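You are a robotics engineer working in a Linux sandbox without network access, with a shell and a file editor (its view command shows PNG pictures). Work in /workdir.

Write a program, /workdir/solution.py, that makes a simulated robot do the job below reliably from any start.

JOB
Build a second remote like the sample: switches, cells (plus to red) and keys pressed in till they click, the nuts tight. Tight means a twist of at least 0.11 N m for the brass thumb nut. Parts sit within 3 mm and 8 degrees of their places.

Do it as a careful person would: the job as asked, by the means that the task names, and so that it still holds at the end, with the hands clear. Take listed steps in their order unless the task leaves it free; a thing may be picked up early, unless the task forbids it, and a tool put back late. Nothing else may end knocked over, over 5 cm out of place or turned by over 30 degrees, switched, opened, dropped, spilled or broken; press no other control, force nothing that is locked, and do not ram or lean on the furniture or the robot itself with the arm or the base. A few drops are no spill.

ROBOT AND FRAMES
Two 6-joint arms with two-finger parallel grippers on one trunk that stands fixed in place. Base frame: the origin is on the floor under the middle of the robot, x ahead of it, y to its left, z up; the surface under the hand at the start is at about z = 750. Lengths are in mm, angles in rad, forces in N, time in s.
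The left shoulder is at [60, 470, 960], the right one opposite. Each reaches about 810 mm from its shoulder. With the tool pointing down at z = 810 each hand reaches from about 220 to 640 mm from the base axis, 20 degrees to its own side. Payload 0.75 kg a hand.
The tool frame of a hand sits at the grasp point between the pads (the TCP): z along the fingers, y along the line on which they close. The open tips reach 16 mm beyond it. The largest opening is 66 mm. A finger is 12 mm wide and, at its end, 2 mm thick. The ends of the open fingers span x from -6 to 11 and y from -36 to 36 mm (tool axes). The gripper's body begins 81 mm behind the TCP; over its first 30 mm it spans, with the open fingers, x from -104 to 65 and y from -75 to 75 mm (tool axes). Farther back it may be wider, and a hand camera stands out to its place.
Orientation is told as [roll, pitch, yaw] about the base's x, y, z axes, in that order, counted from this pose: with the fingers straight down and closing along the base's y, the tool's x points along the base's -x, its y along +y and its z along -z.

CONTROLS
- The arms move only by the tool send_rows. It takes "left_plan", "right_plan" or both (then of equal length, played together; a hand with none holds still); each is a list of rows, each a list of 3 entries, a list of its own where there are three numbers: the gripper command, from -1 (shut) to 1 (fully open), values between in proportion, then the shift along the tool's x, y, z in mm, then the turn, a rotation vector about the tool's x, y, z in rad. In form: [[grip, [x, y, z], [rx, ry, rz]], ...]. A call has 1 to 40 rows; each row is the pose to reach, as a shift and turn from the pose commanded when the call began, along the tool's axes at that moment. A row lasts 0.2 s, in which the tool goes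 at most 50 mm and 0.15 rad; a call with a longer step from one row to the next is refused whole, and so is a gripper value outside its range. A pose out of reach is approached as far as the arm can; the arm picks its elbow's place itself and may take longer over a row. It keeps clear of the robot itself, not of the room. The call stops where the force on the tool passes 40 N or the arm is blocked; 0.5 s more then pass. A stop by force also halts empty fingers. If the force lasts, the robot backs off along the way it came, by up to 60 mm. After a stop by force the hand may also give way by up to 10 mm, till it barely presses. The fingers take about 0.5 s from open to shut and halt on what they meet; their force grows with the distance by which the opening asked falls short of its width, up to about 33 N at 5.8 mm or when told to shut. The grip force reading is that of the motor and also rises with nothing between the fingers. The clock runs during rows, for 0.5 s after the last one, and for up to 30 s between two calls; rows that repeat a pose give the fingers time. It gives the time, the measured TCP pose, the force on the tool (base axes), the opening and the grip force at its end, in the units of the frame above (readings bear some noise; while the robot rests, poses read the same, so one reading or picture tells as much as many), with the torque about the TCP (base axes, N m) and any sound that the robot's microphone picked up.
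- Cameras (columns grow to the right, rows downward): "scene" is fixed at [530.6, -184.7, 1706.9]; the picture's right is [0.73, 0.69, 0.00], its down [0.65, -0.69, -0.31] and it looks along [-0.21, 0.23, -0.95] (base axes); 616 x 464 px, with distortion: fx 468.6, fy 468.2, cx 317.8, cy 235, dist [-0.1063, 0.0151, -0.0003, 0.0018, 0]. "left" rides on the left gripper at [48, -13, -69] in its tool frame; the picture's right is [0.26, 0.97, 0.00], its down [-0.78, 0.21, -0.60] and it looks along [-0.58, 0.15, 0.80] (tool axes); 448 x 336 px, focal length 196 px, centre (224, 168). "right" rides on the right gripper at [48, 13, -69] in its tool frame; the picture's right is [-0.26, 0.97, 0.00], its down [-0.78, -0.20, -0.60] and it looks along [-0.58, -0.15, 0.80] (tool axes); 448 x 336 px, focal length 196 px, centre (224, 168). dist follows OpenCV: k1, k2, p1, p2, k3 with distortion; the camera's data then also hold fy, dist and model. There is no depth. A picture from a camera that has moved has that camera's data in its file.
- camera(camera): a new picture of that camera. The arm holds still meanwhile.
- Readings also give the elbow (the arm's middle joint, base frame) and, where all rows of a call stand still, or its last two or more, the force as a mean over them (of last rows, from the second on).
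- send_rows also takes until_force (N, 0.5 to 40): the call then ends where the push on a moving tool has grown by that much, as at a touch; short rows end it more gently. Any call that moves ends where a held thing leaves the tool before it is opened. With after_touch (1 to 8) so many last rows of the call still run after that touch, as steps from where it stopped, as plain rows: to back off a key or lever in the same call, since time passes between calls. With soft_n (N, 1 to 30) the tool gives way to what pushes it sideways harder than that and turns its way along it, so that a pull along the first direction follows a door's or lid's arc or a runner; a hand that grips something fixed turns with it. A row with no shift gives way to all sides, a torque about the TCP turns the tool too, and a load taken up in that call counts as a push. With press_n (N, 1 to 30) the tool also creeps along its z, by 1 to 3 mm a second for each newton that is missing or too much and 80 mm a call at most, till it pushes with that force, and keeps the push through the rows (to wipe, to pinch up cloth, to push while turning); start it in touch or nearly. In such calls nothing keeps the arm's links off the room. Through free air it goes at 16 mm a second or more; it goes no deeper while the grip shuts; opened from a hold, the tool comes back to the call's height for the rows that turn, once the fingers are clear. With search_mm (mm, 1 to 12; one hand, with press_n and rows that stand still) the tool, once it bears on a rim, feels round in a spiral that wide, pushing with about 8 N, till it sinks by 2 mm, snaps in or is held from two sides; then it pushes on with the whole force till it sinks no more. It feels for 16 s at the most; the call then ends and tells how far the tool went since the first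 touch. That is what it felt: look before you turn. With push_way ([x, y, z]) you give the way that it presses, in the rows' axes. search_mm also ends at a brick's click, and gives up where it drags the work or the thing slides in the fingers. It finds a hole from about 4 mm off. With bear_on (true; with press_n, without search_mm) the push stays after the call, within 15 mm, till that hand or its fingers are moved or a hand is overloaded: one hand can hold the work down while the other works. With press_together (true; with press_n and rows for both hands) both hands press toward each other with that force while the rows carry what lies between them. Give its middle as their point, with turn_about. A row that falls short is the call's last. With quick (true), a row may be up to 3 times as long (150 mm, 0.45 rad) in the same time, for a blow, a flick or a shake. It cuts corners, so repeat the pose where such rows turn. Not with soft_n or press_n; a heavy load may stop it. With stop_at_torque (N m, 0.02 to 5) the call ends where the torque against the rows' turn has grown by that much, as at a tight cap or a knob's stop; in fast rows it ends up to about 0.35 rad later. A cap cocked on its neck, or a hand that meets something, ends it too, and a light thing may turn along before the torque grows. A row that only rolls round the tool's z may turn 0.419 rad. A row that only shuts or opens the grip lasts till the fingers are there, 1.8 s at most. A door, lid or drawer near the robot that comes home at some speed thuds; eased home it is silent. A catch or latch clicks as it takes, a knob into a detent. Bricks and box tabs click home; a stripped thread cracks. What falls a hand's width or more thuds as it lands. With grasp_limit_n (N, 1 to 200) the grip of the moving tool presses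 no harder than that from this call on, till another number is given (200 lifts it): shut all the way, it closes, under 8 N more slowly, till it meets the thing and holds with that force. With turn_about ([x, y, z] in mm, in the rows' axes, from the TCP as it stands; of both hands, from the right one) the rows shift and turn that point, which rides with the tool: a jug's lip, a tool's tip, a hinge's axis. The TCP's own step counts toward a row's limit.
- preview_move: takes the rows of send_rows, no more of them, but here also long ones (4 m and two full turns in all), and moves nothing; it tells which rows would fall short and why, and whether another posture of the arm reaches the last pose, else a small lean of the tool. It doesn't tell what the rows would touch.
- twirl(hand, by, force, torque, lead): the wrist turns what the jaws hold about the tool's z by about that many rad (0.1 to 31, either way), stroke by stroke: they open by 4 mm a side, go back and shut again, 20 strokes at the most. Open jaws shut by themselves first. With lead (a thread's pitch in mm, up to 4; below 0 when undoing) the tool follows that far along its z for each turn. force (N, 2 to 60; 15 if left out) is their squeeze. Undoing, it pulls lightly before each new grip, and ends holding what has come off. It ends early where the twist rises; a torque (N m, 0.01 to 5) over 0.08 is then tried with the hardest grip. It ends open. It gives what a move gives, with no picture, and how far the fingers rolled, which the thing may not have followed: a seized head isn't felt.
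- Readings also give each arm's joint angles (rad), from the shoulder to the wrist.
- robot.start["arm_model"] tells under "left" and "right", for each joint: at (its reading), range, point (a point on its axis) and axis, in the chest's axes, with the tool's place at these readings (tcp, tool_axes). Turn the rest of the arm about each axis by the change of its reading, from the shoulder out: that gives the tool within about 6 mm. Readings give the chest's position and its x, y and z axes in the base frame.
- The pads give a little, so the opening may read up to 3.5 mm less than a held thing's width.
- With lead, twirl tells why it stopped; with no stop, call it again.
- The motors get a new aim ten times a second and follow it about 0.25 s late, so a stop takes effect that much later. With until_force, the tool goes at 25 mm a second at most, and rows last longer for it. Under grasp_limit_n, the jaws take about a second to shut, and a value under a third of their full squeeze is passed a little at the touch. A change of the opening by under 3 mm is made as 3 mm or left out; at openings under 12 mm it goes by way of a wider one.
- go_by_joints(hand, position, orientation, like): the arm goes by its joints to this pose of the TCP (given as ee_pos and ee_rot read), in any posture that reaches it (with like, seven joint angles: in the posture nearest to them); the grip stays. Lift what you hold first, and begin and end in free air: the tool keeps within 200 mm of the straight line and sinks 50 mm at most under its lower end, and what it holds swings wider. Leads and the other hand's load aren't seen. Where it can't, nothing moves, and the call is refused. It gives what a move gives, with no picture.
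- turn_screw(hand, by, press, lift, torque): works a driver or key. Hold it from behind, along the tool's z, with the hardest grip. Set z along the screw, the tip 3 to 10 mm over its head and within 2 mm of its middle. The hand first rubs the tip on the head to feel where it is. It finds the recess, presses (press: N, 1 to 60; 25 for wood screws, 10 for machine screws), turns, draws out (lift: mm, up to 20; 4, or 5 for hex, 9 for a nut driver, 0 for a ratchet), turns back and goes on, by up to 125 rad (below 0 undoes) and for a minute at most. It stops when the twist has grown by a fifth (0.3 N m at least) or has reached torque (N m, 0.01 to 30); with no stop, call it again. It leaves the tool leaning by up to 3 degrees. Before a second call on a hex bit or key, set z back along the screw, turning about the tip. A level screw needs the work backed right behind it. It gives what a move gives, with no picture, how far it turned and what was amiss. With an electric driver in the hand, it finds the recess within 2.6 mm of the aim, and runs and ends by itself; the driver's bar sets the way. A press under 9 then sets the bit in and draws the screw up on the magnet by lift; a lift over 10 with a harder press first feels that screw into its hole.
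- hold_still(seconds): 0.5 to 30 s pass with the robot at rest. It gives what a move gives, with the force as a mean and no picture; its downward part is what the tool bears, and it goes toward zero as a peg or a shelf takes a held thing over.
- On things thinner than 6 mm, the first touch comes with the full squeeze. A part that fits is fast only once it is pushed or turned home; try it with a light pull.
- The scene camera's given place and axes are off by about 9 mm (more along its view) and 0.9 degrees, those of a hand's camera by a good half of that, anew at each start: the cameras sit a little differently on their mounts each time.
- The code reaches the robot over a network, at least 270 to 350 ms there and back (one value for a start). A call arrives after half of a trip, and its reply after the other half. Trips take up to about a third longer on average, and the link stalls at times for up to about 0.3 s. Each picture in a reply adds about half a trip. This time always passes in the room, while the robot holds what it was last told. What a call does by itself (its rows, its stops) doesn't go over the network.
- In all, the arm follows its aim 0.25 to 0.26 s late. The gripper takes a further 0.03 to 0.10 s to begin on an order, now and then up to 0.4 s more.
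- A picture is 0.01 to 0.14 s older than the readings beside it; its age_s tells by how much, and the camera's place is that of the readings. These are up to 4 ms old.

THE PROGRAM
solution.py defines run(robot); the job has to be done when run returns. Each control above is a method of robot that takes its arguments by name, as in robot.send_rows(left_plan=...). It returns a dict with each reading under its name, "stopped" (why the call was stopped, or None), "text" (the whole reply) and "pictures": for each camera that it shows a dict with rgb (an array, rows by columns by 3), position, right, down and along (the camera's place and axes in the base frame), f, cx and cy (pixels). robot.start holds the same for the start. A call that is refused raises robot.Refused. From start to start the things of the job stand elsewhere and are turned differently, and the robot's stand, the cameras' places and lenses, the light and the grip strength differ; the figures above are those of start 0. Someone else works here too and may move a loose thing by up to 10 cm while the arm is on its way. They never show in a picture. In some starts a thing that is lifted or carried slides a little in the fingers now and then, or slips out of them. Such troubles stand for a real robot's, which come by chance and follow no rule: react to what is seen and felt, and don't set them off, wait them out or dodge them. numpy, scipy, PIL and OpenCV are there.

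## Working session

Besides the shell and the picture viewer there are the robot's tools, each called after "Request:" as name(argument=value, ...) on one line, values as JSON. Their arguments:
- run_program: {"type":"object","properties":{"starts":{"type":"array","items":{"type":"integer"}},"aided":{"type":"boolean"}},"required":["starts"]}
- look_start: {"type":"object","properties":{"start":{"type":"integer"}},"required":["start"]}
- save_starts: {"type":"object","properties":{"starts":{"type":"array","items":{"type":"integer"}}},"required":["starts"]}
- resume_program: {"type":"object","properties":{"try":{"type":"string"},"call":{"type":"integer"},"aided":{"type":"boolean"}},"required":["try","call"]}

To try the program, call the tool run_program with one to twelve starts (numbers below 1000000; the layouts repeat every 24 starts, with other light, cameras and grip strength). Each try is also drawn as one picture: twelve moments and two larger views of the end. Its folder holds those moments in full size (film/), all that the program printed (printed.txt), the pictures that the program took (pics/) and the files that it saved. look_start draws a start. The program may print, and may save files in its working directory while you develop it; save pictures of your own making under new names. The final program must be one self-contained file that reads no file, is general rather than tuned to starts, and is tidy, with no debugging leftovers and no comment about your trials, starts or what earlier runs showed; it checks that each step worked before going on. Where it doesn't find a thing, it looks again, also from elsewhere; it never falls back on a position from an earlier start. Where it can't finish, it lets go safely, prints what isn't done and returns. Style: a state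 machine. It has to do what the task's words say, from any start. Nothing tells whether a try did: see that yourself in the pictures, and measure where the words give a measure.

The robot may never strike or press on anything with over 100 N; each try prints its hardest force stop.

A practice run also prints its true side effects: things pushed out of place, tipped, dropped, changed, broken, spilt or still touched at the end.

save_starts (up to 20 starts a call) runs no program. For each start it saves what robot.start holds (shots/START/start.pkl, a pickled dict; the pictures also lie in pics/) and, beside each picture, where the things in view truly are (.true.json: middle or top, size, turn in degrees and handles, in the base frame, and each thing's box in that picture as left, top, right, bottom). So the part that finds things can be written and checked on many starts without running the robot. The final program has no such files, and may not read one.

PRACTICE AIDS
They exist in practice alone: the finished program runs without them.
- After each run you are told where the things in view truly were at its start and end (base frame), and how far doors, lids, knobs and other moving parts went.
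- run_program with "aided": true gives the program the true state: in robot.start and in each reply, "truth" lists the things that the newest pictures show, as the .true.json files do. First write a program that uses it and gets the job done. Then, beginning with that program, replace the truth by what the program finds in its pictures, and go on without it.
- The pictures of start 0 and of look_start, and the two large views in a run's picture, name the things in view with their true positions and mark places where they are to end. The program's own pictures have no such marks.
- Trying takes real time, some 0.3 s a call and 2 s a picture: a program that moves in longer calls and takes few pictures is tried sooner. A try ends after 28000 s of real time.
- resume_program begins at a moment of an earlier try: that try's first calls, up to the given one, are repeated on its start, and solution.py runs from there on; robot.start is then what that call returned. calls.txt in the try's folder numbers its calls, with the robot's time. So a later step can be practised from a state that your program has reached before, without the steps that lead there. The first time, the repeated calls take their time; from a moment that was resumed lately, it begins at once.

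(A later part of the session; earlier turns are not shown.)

View /workdir/tmp/a.png

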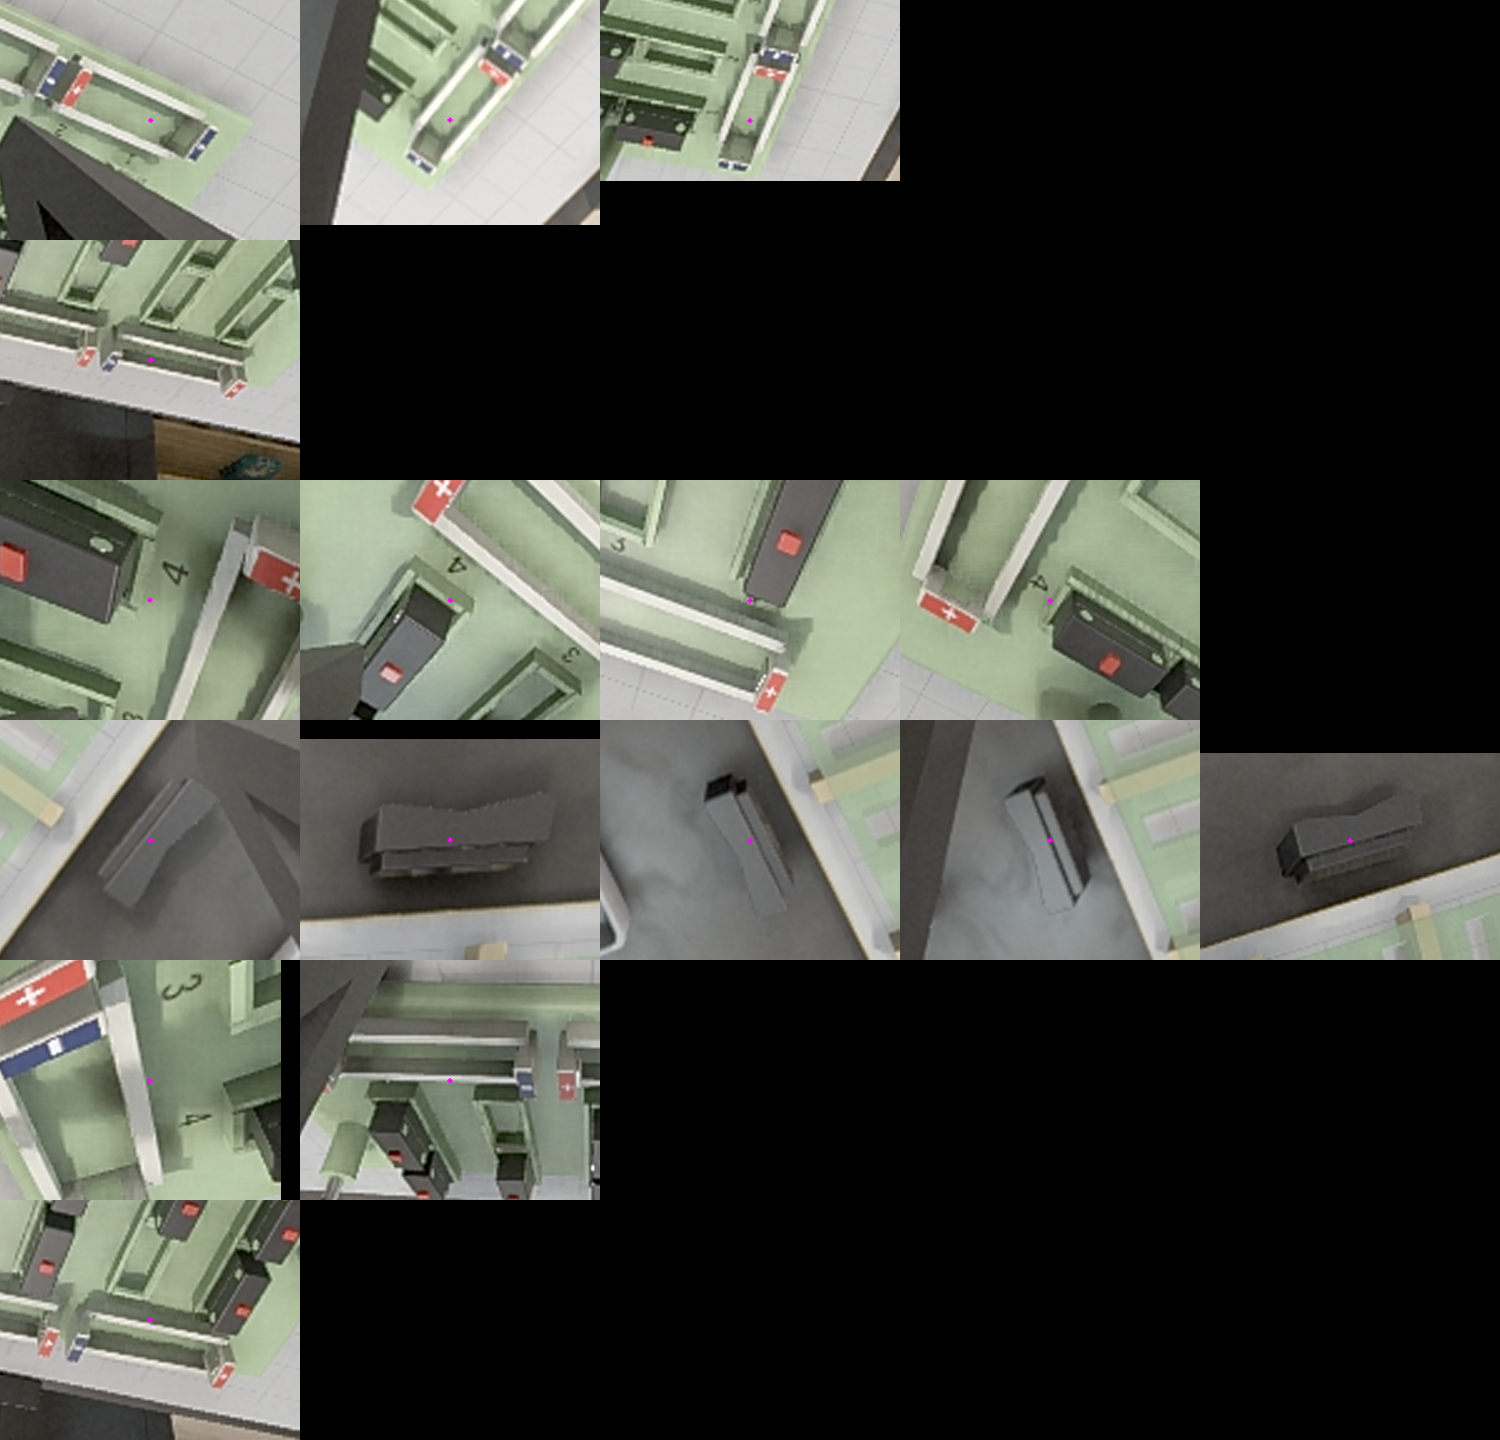

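```bash
cd /workdir; ls; wc -l src/*; cat src/10_base.py src/30_view.py
```

```text
a.png
build.py
core.py
exp
lib0.py
pics
runs
shots
solution.py
src
start0
tmp
    92 src/10_base.py
   255 src/20_arm.py
   205 src/30_view.py
   215 src/40_board.py
   289 src/50_parts.py
   229 src/60_hand.py
   153 src/70_plan.py
   281 src/75_bench.py
   620 src/80_job.py
     4 src/90_run.py
  2343 total
"""Builds a second remote like the sample.

Lengths are in mm, angles in rad and forces in N. Poses are 4 x 4 matrices in the frame of the
project board: the origin is the middle of its top, y runs along it and z points up. A step is a
small change of a pose: a shift, then a turn about the pose's own origin, both in board axes.
"""
import itertools
from collections import Counter

import cv2
import numpy as np
from scipy.linalg import block_diag
from scipy.spatial import ConvexHull
from scipy.spatial.transform import Rotation


# ---------------------------------------------------------------------------- geometry

X, Y, Z = np.eye(3)


class Setback(Exception):
    """A step did not work."""


def unit(vector):
    return vector / (np.linalg.norm(vector, axis=-1, keepdims=True) + 1e-12)


def spin(vector):
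    """The rotation matrices of rotation vectors."""
    vector = np.array(vector, float)
    return Rotation.from_rotvec(vector.reshape(-1, 3)).as_matrix().reshape(vector.shape + (3,))


def spin_of(axes):
    return Rotation.from_matrix(axes).as_rotvec()


def frame(position=(0, 0, 0), axes=np.eye(3)):
    position, axes = np.asarray(position, float), np.asarray(axes, float)
    pose = np.zeros(np.broadcast_shapes(position.shape[:-1], axes.shape[:-2]) + (4, 4))
    pose[..., :3, :3], pose[..., :3, 3], pose[..., 3, 3] = axes, position, 1
    return pose


def inverse(pose):
    axes = np.swapaxes(pose[..., :3, :3], -1, -2)
    return frame(-(axes @ pose[..., :3, 3:])[..., 0], axes)


def carry(pose, points):
    """Points given in the pose's own frame, seen from outside."""
    return np.asarray(points, float) @ np.swapaxes(pose[..., :3, :3], -1, -2) + pose[..., None, :3, 3]


def shifted(pose, shift):
    return frame(pose[..., :3, 3] + shift, pose[..., :3, :3])


def stepped(pose, step):
    return frame(pose[:3, 3] + step[:3], spin(step[3:]) @ pose[:3, :3])


def step_between(start, end):
    return np.r_[end[:3, 3] - start[:3, 3], spin_of(end[:3, :3] @ start[:3, :3].T)]


def spread(shift, turn):
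    """The covariance of a step with these standard deviations."""
    return np.diag(np.r_[np.ones(3) * shift, np.ones(3) * turn] ** 2)


def box(x, y, z):
    return np.array(list(itertools.product(x, y, z)), float)


def drum(radius, low, high, sides=20):
    """The corners of a round piece about the z axis."""
    angles = np.arange(sides) * 2 * np.pi / sides
    return np.array([(radius * np.cos(a), radius * np.sin(a), z) for z in (low, high) for a in angles])


def robust_solve(slopes, offsets, weights, prior, prior_step, scales):
    """The step that best explains the offsets (px), ignoring strays, and its covariance."""
    known = np.linalg.inv(prior)
    step = np.zeros(len(prior))
    for scale in scales:
        trust = weights / (1 + ((offsets - slopes @ step) / scale) ** 2) ** 2 / np.maximum(scale, .6) ** 2
        covariance = np.linalg.inv(slopes.T @ (slopes * trust[:, None]) + known)
        step = covariance @ (slopes.T @ (trust * offsets) + known @ prior_step)
    return step, covariance


# ---------------------------------------------------------------------------- pictures

# A finger is made of two convex pieces; y counts outward from half the opening.
FINGER = [np.array([(10.8, 0, 16), (-1.2, 0, 16), (8.8, 2.2, 16), (-1.2, 2.2, 16), (20.3, 5.5, -38.7),
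                    (20.3, 24.6, -38.7), (-25, 7, -54), (-25, 26, -54)]),
          np.array([(x, y, z) for x, z in [(20.3, -38.7), (25.3, -44), (27.7, -48.5), (27.2, -52), (25, -55.3),
                                           (19.5, -64), (-25, -54), (-25, -81)] for y in (1.6 - .1 * z, 28)])]
# The straight stretches of its outline: from, to, and a point inside the finger.
FINGER_EDGES = np.array([[(8.9, 3.0, 14), (14.8, 14.5, -14), (5, 3, 0)],
                         [(8.4, 0, 16.1), (1.2, 0, 16), (5, 3, 0)],
                         [(-2.2, .3, 13), (-18, 4.8, -32), (5, 3, 0)]])


def on_finger(points, side, opening):
    return (points + Y * opening / 2) * [1, side, 1]


def blurred(image, width):
    return cv2.GaussianBlur(image, (0, 0), width)


def specks(image):
    return blurred(image, .9) - blurred(image, 3.)


def hull_mask(pixels, shape):
    hull = cv2.convexHull(np.int32(8 * pixels - 4))
    return cv2.fillConvexPoly(np.zeros(shape, np.uint8), hull, 1, shift=3) > 0


def picture_pose(picture):
    axes = np.c_[picture["right"], picture["down"], picture["along"]]
    return frame(picture["position"], Rotation.from_matrix(axes).as_matrix())


class View:
    """A picture, with the pose of its camera."""

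    def __init__(self, picture, pose):
        self.rgb = picture["rgb"].astype(np.float32)
        self.focal = np.array([picture["f"], picture.get("fy", picture["f"])])
        self.centre = np.array([picture["cx"], picture["cy"]])
        self.lens = picture.get("dist")
        self.pose = pose
        self.free = np.ones(self.rgb.shape[:2], np.uint8)
        self.white = np.full(3, np.percentile(self.rgb, 85), np.float32)
        self.layers = {}

    @property
    def position(self):
        return self.pose[:3, 3]

    def project(self, points):
        local = (points - self.position) @ self.pose[:3, :3]
        flat = local[..., :2] / np.maximum(local[..., 2:], 1.)
        if self.lens is not None:
            square = np.minimum((flat ** 2).sum(-1, keepdims=True), 1.5)
            flat = flat * (1 + self.lens[0] * square + self.lens[1] * square ** 2)
        return flat * self.focal + self.centre

    def ground(self, pixels, height):
        """Where the rays through these pixels meet a level plane."""
        rays = np.c_[(pixels - self.centre) / self.focal, np.ones(len(pixels))] @ self.pose[:3, :3].T
        return self.position + rays * (height - self.position[2]) / np.minimum(rays[:, 2:], -1e-3)

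    def slopes(self, points, normals, pivot):
        """By how many px the points move along their normals for a step about the pivot."""
        local = (points - self.position) @ self.pose[:3, :3]
        across = np.c_[normals, -(normals * local[:, :2]).sum(1) / local[:, 2]] / local[:, 2:]
        shift = self.focal[0] * across @ self.pose[:3, :3].T
        return np.c_[shift, np.cross(points - pivot, shift)]

    def sample(self, image, pixels, border=cv2.BORDER_REPLICATE):
        if not pixels.size:
            return np.zeros(pixels.shape[:-1] + image.shape[2:], image.dtype)
        flat = np.clip(pixels.reshape(-1, 2) - .5, -9, 9999).astype(np.float32)
        rows = np.resize(flat, (len(flat) // 1024 + 1, min(1024, len(flat)), 2))
        values = cv2.remap(image, rows, None, cv2.INTER_LINEAR, borderMode=border)
        return values.reshape((-1,) + image.shape[2:])[:len(flat)].reshape(pixels.shape[:-1] + image.shape[2:])

    def shows(self, pixels):
        return self.sample(self.free, pixels, cv2.BORDER_CONSTANT) > 0

    def cover(self, corners, margin=3):
        """Marks the pixels behind a convex piece as hidden."""
        hull = np.int32(cv2.convexHull(np.float32(np.clip(self.project(corners), -4000, 4000))))
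        cv2.fillConvexPoly(self.free, hull, 0)
        cv2.polylines(self.free, [hull], True, 0, 2 * margin)

    def layer(self, name):
        """A picture in which things of one kind stand out; a clear edge is a step of about 1."""
        if name not in self.layers:
            red, green, blue = np.moveaxis(self.rgb / self.white, -1, 0)
            grey = (red + green + blue) / 3
            self.layers[name] = {
                "light": lambda: 1.5 * np.minimum(blue, 1.1),
                "shade": lambda: np.log(grey + .05),
                "dark": lambda: -1.8 * np.sqrt(grey + .01),
                "pale green": lambda: 4 * (green - blue) / (grey + .2),
                "not green": lambda: 4 * (blue - green) / (grey + .2),
                "green": lambda: 2.5 * (green - red) / (grey + .3),
                "red": lambda: 1.5 * (red - green) / (grey + .3),
                "blue": lambda: 3 * (blue - green) / (grey + .3),
                "yellow": lambda: 1.5 * (red - blue) / (grey + .3),
                "orange": lambda: np.clip(7 * (red - green) / (red + green + .1), 0, 1),
                "rivet": lambda: 4 * specks(self.layer("shade")) * np.clip(5 * (.7 - blurred(grey, 3)), 0, 1),
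                "button": lambda: 6 * specks(self.layer("red")),
                "bore": lambda: (5 * (blurred(self.layer("shade"), 4) - blurred(self.layer("shade"), 2))
                                 * np.clip(6 * blurred(self.layer("yellow"), 4) - 2.5, 0, 1)),
            }[name]()
        return self.layers[name]

    def gradient(self, name, blur):
        """The layer's slopes as step heights, with none along the board's rim and the fingers."""
        if (name, blur) not in self.layers:
            image = blurred(self.layer(name), blur) * np.float32(2.5 * np.hypot(blur, .9))
            keep = cv2.erode(self.free, np.ones((3, 3)))
            if name == "dark":
                keep = keep & ~self.rim(int(2 * blur + 3))
            self.layers[name, blur] = np.dstack(np.gradient(image)[::-1]) * keep[..., None]
        return self.layers[name, blur]

    def rim(self, width):
        """The pixels on the board's rim."""
        drawn = np.zeros_like(self.free)
        for side in np.split(RIM_POINTS, np.flatnonzero(np.diff(RIM_NORMALS, axis=0).any(1)) + 1):
            ahead = side[(side - self.position) @ self.pose[:3, 2] > 30]
            cv2.polylines(drawn, [np.int32(8 * self.project(ahead) - 4)], False, 1, width, shift=3)
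        return drawn

    def profiles(self, layer, pixels, normals, reach, length=1.5):
        """The layer across edges, in half-pixel steps to 4 px beyond the reach."""
        across = np.arange(-2 * reach - 8, 2 * reach + 9) / 2
        along = np.multiply.outer(np.ones(len(pixels)) * length, [-1, -.5, 0, .5, 1])
        tangents = normals[:, ::-1] * [1, -1]
        places = (pixels[:, None, None] + across[:, None] * normals[:, None, None]
                  + along[:, :, None, None] * tangents[:, None, None])
        values = self.sample(self.layer(layer), places).mean(1)
        values = cv2.GaussianBlur(values, (5, 1), .8) if len(values) else values
        return lambda shift: values[:, 8 + shift:values.shape[1] - 8 + shift]

    def peaks(self, response, pixels, normals, reach):
        """The offset (px) and the height of the best peak of each response within its reach."""
        middle = response.shape[1] // 2
        across = (np.arange(response.shape[1]) - middle) / 2
        score = response * np.exp(-.5 * (across / np.reshape(reach, (-1, 1))) ** 2)
        crest = (response[:, 1:-1] >= response[:, :-2]) & (response[:, 1:-1] > response[:, 2:])
        crest &= np.abs(across[1:-1]) <= np.reshape(reach, (-1, 1))
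        best, rows = np.argmax(score[:, 1:-1] * crest, 1), np.arange(len(response))
        before, top, after = (response[rows, best + k] for k in range(3))
        offsets = across[best + 1] + np.clip((after - before) / (4 * (2 * top - before - after) + 1e-9), -.25, .25)
        return offsets, top * crest[rows, best] * self.shows(pixels + offsets[:, None] * normals)

    def normals(self, points, tangents, outward):
        """The pixels of points on edges, the edges' normals there and their px per mm outward."""
        pixels = self.project(points)
        normals = unit(self.project(points + tangents) - pixels)[:, ::-1] * [1, -1]
        scale = ((self.project(points + outward) - pixels) * normals).sum(1)
        return pixels, normals * np.sign(scale)[:, None], np.abs(scale)

    def outline(self, corners, spacing=3.):
        """Points along the outline of a convex piece, and the outward normals in the picture."""
        pixels = self.project(corners)
        order = cv2.convexHull(np.float32(pixels), returnPoints=False)[:, 0]
        sides = pixels[np.roll(order, -1)] - pixels[order]
        lengths = np.minimum(np.linalg.norm(sides, axis=1), 900)
        ends = np.cumsum(lengths)
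        marks = np.arange(spacing / 2, ends[-1], spacing)
        side = np.searchsorted(ends, marks)
        share = 1 - (ends[side] - marks) / lengths[side]
        points = corners[order][side] + share[:, None] * (corners[np.roll(order, -1)] - corners[order])[side]
        return points, unit(sides)[side][:, ::-1] * [1, -1]


def fit_mount(mount, shots):
    """The camera's pose on the hand, from the fingers' outlines in pictures with their openings."""
    shares = np.linspace(0, 1, 14)[:, None, None]
    best_count, best_mount = 0, mount
    for first in [(0, 0, 0), (6, 0, 0), (-6, 0, 0), (0, 6, 0), (0, -6, 0), (0, 0, 6), (0, 0, -6)]:
        pose = shifted(mount, first)
        for reach in (24, 12, 6, 3, 2):
            found = []
            for (view, opening), side in itertools.product(shots, (-1, 1)):
                start, end, core = np.moveaxis(on_finger(FINGER_EDGES, side, opening), 1, 0)
                points = (start + shares * (end - start)).reshape(-1, 3)
                tangents, inward = np.tile(unit(end - start), (14, 1)), np.tile(core, (14, 1)) - points
                view.pose = pose
                pixels, normals, _ = view.normals(points, tangents, -unit(inward))
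                at = view.profiles("light", pixels, normals, reach)
                response = (at(2) - at(-2)) * (at(-6) < .6) * (np.abs(at(7) - at(5)) < .12)
                offsets, heights = view.peaks(response, pixels, normals, reach)
                found.append(np.c_[-view.slopes(points, normals, pose[:3, 3]), offsets, heights][heights > .2])
            found = np.vstack(found)
            weights = np.minimum(found[:, 7], .6) / len(shots)
            step, _ = robust_solve(found[:, :6], found[:, 6], weights, spread(5, .01), step_between(pose, mount),
                                   np.geomspace(reach, max(.4, reach / 5), 6))
            pose = stepped(pose, step)
        count = (np.abs(found[:, 6] - found[:, :6] @ step) < .5).sum()
        if count > best_count:
            best_count, best_mount = count, pose
    if best_count < 30 * len(shots):
        raise Setback("the fingers' outlines are not clear")
    return best_mount
```

```bash
cd /workdir; cat src/50_parts.py
```

```text
# ---------------------------------------------------------------------------- the parts' shapes

SIGHTS = unit(box(*[np.arange(-7, 8)] * 3) + 1e-6)


class Shape:
    """A part made of prisms, in its own frame: x runs along it and z is up once it is fitted.

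    It keeps points on its edges, each with the edge's direction and the normals of the two faces
    that meet there. Windows are prisms cut out of the first one, marks are (place, normal, layer)
    and rests are the axes that may point up.
    """

    def __init__(self, name, prisms, rests, windows=(), marks=(), spacing=4.):
        self.name, self.marks = name, marks
        self.pieces, edges = [], []
        for index, (profile, axis, low, high) in enumerate([*prisms, *windows]):
            normal, sides = np.eye(3)[axis], np.delete(np.eye(3), axis, 0)
            ring, solid = np.array(profile, float) @ sides, index < len(prisms)
            runs = np.roll(ring, -1, 0) - ring
            faces = unit(np.cross(runs, np.cross(*sides))) * (1 if solid else -1)
            self.pieces += [np.vstack([ring + low * normal, ring + high * normal])] * solid
            for corner, run, face, last_face in zip(ring, runs, faces, np.roll(faces, 1, 0)):
                lines = [(low, run, -normal), (high, run, normal)] + [(low, (high - low) * normal, last_face)] * solid
                for level, span, other in lines:
                    count = max(1, round(np.linalg.norm(span) / spacing))
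                    edges += [np.r_[corner + level * normal + span * (k + .5) / count, unit(np.cross(face, other)),
                                    face, other, index * solid] for k in range(count)]
        edges = np.array(edges, np.float32)
        self.points, self.tangents, self.front, self.back = np.split(edges[:, :12], 4, 1)
        self.piece_of = edges[:, 12]
        self.corners = np.vstack(self.pieces)
        self.radius = np.linalg.norm(self.corners, axis=1).max()
        self.girth = 4 * self.radius / spacing     # about how many points lie on the outline
        self.rests = np.array([Rotation.align_vectors([Z], [up])[0].as_matrix() for up in rests])
        self.bare = np.ones((len(SIGHTS), len(edges)), bool)     # for each line of sight: not backed by another piece
        for index, corners in enumerate(self.pieces if len(prisms) > 1 else []):
            planes = np.unique(ConvexHull(corners).equations.round(6), axis=0)
            heights, slants = self.points @ planes[:, :3].T + planes[:, 3] - .2, (SIGHTS @ planes[:, :3].T)[:, None] + 1e-9
            enter = np.where(slants < 0, -heights / slants, -np.inf).max(-1)
            leave = np.where(slants > 0, -heights / slants, np.inf).min(-1)
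            self.bare &= (enter > leave) | (self.piece_of == index)


def oblong(x, y):
    return [(-x, -y), (x, -y), (x, y), (-x, y)]


def circle(radius):
    return drum(radius, 0, 0, 16)[:16, :2]


SWITCH = Shape("switch", [(oblong(14, 5), 2, -8, 8)], [Z, Y, X, -Z],
               marks=[(np.array([x, 5. * side, 5]), side * Y, "rivet") for x in (-10.5, 10.5) for side in (-1, 1)]
               + [(np.array([0, 0, 9.2]), Z, "button")])
KEY = Shape("key", [([(-25, -3.5), (25, -3.5), (25, 8.4), (21, 8.5), (0, 5), (-21, 8.5), (-25, 8.4)], 1, -8, 8),
                    (oblong(21.3, 5.3), 2, -8.5, -3.5)], [Z, Y, -Z], spacing=5.)
NUT = Shape("nut", [(circle(9.6), 2, -2.3, 7), (circle(6), 2, -7, -2.3)], [Z, Y, -Z], spacing=5.,
            marks=[(7 * up, up, "bore") for up in (Z, -Z)])
CELL = Shape("cell", [(circle(7), 0, -23.8, 23.8)], [Z], spacing=8.)
PLATE = Shape("plate", [(oblong(86, 28), 2, -2.5, 2.5)], [Z], spacing=8.,
              windows=[(np.add(oblong(6, 22), [x, 0]), 2, -2.5, 2.5) for x in SOCKET_Y])
MARK_SLANTS = {"rivet": .15, "button": -.25, "bore": .4}     # the cosine of the widest angle at which they show
STICK_TOP = 8.5                                 # the plate lies on two sticks
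KEY_COLOURS = ("blue", "red", "green", "black")
LAYERS = {"blue": "blue", "red": "red", "green": "green", "black": "dark", "orange": "orange", "brass": "yellow",
          "pale green": "pale green"}          # in which layer a thing of each colour stands out


def terrain(points):
    """The height of the board or the table under these points."""
    return np.where((np.abs(points[..., :2]) < BOARD - 1).all(-1), 0., TABLE)


def dropped(shape, poses, ground=terrain):
    """The poses, lowered or raised till the shape touches the ground."""
    points = carry(poses, np.vstack([shape.corners, shape.points]))
    return shifted(poses, (ground(points) - points[..., 2]).max(-1)[..., None] * Z)


# ---------------------------------------------------------------------------- matching shapes to pictures

def facing(shape, view, poses):
    """Which edge points are on the outline (+-1, by the face in view), and how clearly on a crease."""
    eye = ((view.position - poses[:, :3, 3])[:, None] @ poses[:, :3, :3])[:, 0].astype(np.float32)
    front = eye @ shape.front.T - (shape.points * shape.front).sum(1)
    back = eye @ shape.back.T - (shape.points * shape.back).sum(1)
    crease = np.clip(4 * np.minimum(front, back) / np.linalg.norm(eye, axis=1, keepdims=True) - .5, 0, 1)
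    bare = shape.bare[np.rint(7 * eye / np.abs(eye).max(1, keepdims=True) + 7).astype(int) @ [225, 15, 1]]
    return ((front > 0).astype(np.float32) - (back > 0)) * bare, crease * bare


def marks_seen(shape, view, poses):
    """For each mark: its places at these poses, whether the camera can see it there, its layer."""
    for place, normal, layer in shape.marks:
        points = carry(poses, [place])[:, 0]
        towards = (unit(view.position - points) * (poses[:, :3, :3] @ normal)).sum(1)
        yield points, towards > MARK_SLANTS[layer], layer


def likeness(shape, layer, view, poses, blur=.8):
    """How well a picture shows the shape at each pose: about 0 for not at all, about 1 for well."""
    local = (inverse(view.pose) @ poses).astype(np.float32)
    x, y, depth = np.moveaxis(local[:, :3, :3] @ shape.points.T + local[:, :3, 3:], 1, 0)
    run_x, run_y, run_depth = np.moveaxis(local[:, :3, :3] @ shape.tangents.T, 1, 0)
    x, y = x / np.maximum(depth, 1), y / np.maximum(depth, 1)
    run_x, run_y = run_x - x * run_depth, run_y - y * run_depth
    length = np.hypot(run_x, run_y) + 1e-6
    pixels = np.stack([x, y], -1) * np.float32(view.focal) + np.float32(view.centre)
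    gradient = view.sample(view.gradient(layer, blur), pixels, cv2.BORDER_CONSTANT)
    across = (gradient[..., 0] * run_y - gradient[..., 1] * run_x) / length
    along = np.abs(gradient[..., 0] * run_x + gradient[..., 1] * run_y) / length
    outline, crease = facing(shape, view, poses)
    step = across * outline
    weight = np.minimum(length, 1) * np.abs(outline)
    total = weight.sum(1)
    if layer == "dark":
        step = np.maximum(step, np.abs(across) * np.where(outline == 0, 1, .3))
        weight += .6 * np.minimum(length, 1) * crease
    step = np.maximum(step - .7 * along, 0)
    score = 1.3 * (weight * step / (step + .2)).sum(1) / (.7 * total + .3 * shape.girth)
    for points, seen, mark in marks_seen(shape, view, poses):
        pixels = view.project(points)
        strength = np.clip(view.sample(view.layer(mark), pixels), 0, 1) * view.shows(pixels)
        score += seen * (strength - .15) * (.2 if mark == "rivet" else .3)
    return score


def edge_marks(shape, layer, view, pose, reach):
    """Rows of slopes, offset and weight for what a picture shows of the shape near a pose."""
    outline, crease = (flags[0] for flags in facing(shape, view, pose[None]))
    points, tangents = carry(pose, shape.points), shape.tangents @ pose[:3, :3].T
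    pixels = view.project(points)
    runs = view.project(points + tangents) - pixels
    crease = (crease > .5) & (layer == "dark")
    use = ((outline != 0) | crease) & view.shows(pixels)
    if layer == "dark":
        use &= view.sample(view.rim(5), pixels) == 0
    normals = (unit(runs)[:, ::-1] * [-1, 1] * np.where(outline == 0, 1, outline)[:, None])[use]
    points, pixels, crease = points[use], pixels[use], crease[use, None]
    at = view.profiles(layer, pixels, normals, reach)
    step = at(-2) - at(2)
    if layer == "dark":
        step = np.maximum(step * ~crease, np.abs(step) * np.where(crease, .7, .3))
    offsets, heights = view.peaks(step, pixels, normals, reach)
    rows = [np.c_[view.slopes(points, normals, pose[:3, 3]), offsets, heights / (heights + .3)][heights > .04]]
    for point, seen, mark in marks_seen(shape, view, pose[None]):
        if seen[0]:
            points, normals = np.repeat(point, 2, 0), np.eye(2)
            pixels = view.project(points)
            offsets, heights = view.peaks(view.profiles(mark, pixels, normals, reach)(0), pixels, normals, reach)
            weights = np.minimum(heights, 1) * (4 if mark == "rivet" else 1)
            rows.append(np.c_[view.slopes(points, normals, pose[:3, 3]), offsets, weights][heights > .15])
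    return np.vstack(rows)


def polish(shape, layer, views, pose, doubt, reaches=(3, 2, 2)):
    """Fits a pose to the edges in the pictures, within its doubt."""
    first = pose
    for reach in reaches:
        rows = np.vstack([edge_marks(shape, layer, view, pose, reach) for view in views])
        step, _ = robust_solve(rows[:, :6], rows[:, 6], .5 * rows[:, 7], doubt, step_between(pose, first),
                               np.geomspace(reach, max(.6, reach / 4), 4))
        pose = stepped(pose, step)
    return pose


def level_doubt(shift, turn):
    return spread([shift, shift, .1], [.002, .002, turn])


def laid_flat(shape, pose):
    """The nearest pose in which the shape lies flat on the board, the table or the plate's sticks."""
    up = pose[2, :3]
    if shape in (NUT, CELL):
        axis = Z if shape is NUT else X
        rest = np.sign(up @ axis) * axis if abs(up @ axis) > .7 else unit(up - (up @ axis) * axis)
    else:
        rest = np.round(up / np.abs(up).max() * .5001)
    for _ in range(3):
        pose = frame(pose[:3, 3], spin(np.cross(pose[:3, :3] @ rest, Z)) @ pose[:3, :3])
    foot = carry(pose, shape.corners)[:, 2].min()
    level = STICK_TOP if shape is PLATE and foot > STICK_TOP / 2 else terrain(pose[:3, 3])
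    return shifted(pose, (level - foot) * Z)


def at_rim(shape, place, margin):
    """Whether the shape could lean on the board's rim from near this place."""
    return abs((np.abs(place[:2]) - BOARD).max()) < shape.radius + margin and shape is not PLATE


def settle_pose(shape, layer, views, pose, anywhere=False):
    """Polishes a pose as lying flat and, where it could lean, freely. Gives the better one and its likeness."""
    fits = []
    if anywhere or at_rim(shape, pose[:3, 3], 0):
        pose = polish(shape, layer, views, pose, spread(2, .12))
        sunk = abs(dropped(shape, pose)[2, 3] - pose[2, 3]) > 2.5 and not anywhere
        fits.append((pose, mean_likeness(shape, layer, views, pose[None])[0] - .06 - .1 * sunk))
    pose = polish(shape, layer, views, laid_flat(shape, pose), level_doubt(2, .1))
    return max(fits + [(pose, mean_likeness(shape, layer, views, pose[None])[0])], key=lambda fit: fit[1])


def mean_likeness(shape, layer, views, poses, blur=.8):
    return np.mean([likeness(shape, layer, view, poses, blur) for view in views], 0)


def match(shape, layer, views, place, span=9., ground=terrain):
    """The best pose of a shape that lies within a span of a place, and its likeness."""
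    chance, anywhere = np.random.default_rng(0), ground is not terrain
    turns = spin(np.arange(0, 2 * np.pi, min(.3, 5 / shape.radius))[:, None] * Z)
    spots = np.r_[place[:2], 0] + box(*[np.arange(-span, span + 1, max(3, span / 4))] * 2, [0])
    groups = [dropped(shape, frame(spots[:, None], turns @ rest).reshape(-1, 4, 4), ground) for rest in shape.rests]
    if shape is PLATE:
        groups.append(shifted(groups[0], STICK_TOP * Z))
    if anywhere or at_rim(shape, place, span):
        count = 4000
        spots = np.r_[place[:2], 0] + chance.uniform(-span, span, (count, 3))
        groups.append(dropped(shape, frame(spots, Rotation.random(count, chance).as_matrix()), ground))
    seeds = []
    for poses in groups:
        scores = mean_likeness(shape, layer, views[:4], poses, 1.6)
        for _ in range(3 if poses is not groups[-1] else 12):
            seeds.append(poses[np.argmax(scores)])
            alike = (poses[:, :3, :3] * seeds[-1][:3, :3]).sum((1, 2)) > 2.6
            scores[alike & (np.linalg.norm(poses[:, :3, 3] - seeds[-1][:3, 3], axis=1) < 5)] = -1
    poses = np.array(seeds)
    for size, blur in ((1.6, 1.6), (1.1, 1.6), (.8, .8), (.5, .8)):
        steps = chance.normal(0, size, (len(poses), 50, 6)) * (np.arange(50) > 0)[:, None]
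        tries = frame(poses[:, None, :3, 3] + steps[..., :3],
                      spin(steps[..., 3:] * 1.4 / shape.radius) @ poses[:, None, :3, :3])
        scores = mean_likeness(shape, layer, views, tries.reshape(-1, 4, 4), blur).reshape(len(poses), -1)
        poses = tries[np.arange(len(poses)), scores.argmax(1)]
    fits = [settle_pose(shape, layer, views, pose, anywhere) for pose in poses[np.argsort(-scores.max(1))[:4]]]
    best = max(fits, key=lambda fit: fit[1])[0]
    rolls = [best @ frame(axes=spin(X * np.pi / 2 * k)) for k in (1, 2, 3)] if shape in (SWITCH, KEY, NUT) else []
    fits += [settle_pose(shape, layer, views, pose, anywhere) for pose in rolls]
    return max(fits, key=lambda fit: fit[1])


def views_of(views, place, radius, most=6):
    """The nearest pictures that show all round a place, from spots that differ."""
    ring = place + drum(radius, 0, 0, 8)[:8]
    chosen = []
    for view in sorted(views, key=lambda view: np.linalg.norm(view.position - place)):
        way = view.position - place
        if (np.linalg.norm(way) < 330 and way[2] > .5 * np.linalg.norm(way) and len(chosen) < most
                and view.shows(view.project(ring)).mean() > .7
                and all(np.linalg.norm(view.position - other.position) > 15 for other in chosen)):
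            chosen.append(view)
    return chosen


def fit_held(shape, layer, view, tool, held, doubt):
    """How a part lies in the fingers, given to about doubt mm, allowing for its having slid between them."""
    to_board = np.kron(np.eye(2), tool[:3, :3])
    kept = polish(shape, layer, [view], tool @ held,
                  doubt ** 2 * to_board @ spread([1, .45, .7], [.014, .017, .017]) @ to_board.T)
    steps = np.insert(box(np.arange(-9, 9.1, 1.5), np.arange(-4, 8.1, 2), np.arange(-.45, .46, .09)), [1, 2, 3], 0, 1)
    poses = tool @ frame(held[:3, 3] + steps[:, :3], spin(steps[:, 3:]) @ held[:3, :3])
    scores = likeness(shape, layer, view, poses, 1.6) - np.abs(steps) @ [.01, 0, .015, 0, .2, 0]
    slid = polish(shape, layer, [view], poses[scores.argmax()],
                  to_board @ spread([1.5, .3, 1.5], [.01, .06, .02]) @ to_board.T, (4, 3, 2))
    gain = np.diff(likeness(shape, layer, view, np.array([kept, slid])))[0]
    return inverse(tool) @ (slid if gain > .15 else kept)


def plus_evidence(views, pose):
    """How clearly a cell's plus end lies toward its +x: the grey nub there is smaller than the minus end's disc."""
    evidence = 0.
    for view, end in itertools.product(views, (1, -1)):
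        stub, face, around = (np.float32(view.project(carry(pose, drum(radius, low * end, high * end)[:, ::-1])))
                              for radius, low, high in ((9, 10, 28), (7, 24, 24), (7.5, 21.5, 25)))
        if end * unit(view.position - carry(pose, [24 * end * X])[0]) @ pose[:3, 0] > .35 and view.shows(face).all():
            orange = view.layer("orange") > .45
            rows, columns = np.nonzero(orange & hull_mask(stub, orange.shape))
            if len(rows) > 50:
                grey = hull_mask(np.c_[columns, rows] + .5, orange.shape) & hull_mask(around, orange.shape) & ~orange
                share = grey.sum() / cv2.contourArea(cv2.convexHull(face))
                evidence += end * np.clip((.31 - share) / .1, -1, 1)
    return evidence


def levelled(pose, along):
    """A cell's pose with its x axis toward this way and its y axis level."""
    along = pose[:3, 0] * np.sign(pose[:3, 0] @ along)
    across = unit(np.cross(Z, along))
    return frame(pose[:3, 3], np.c_[along, across, np.cross(along, across)])
```

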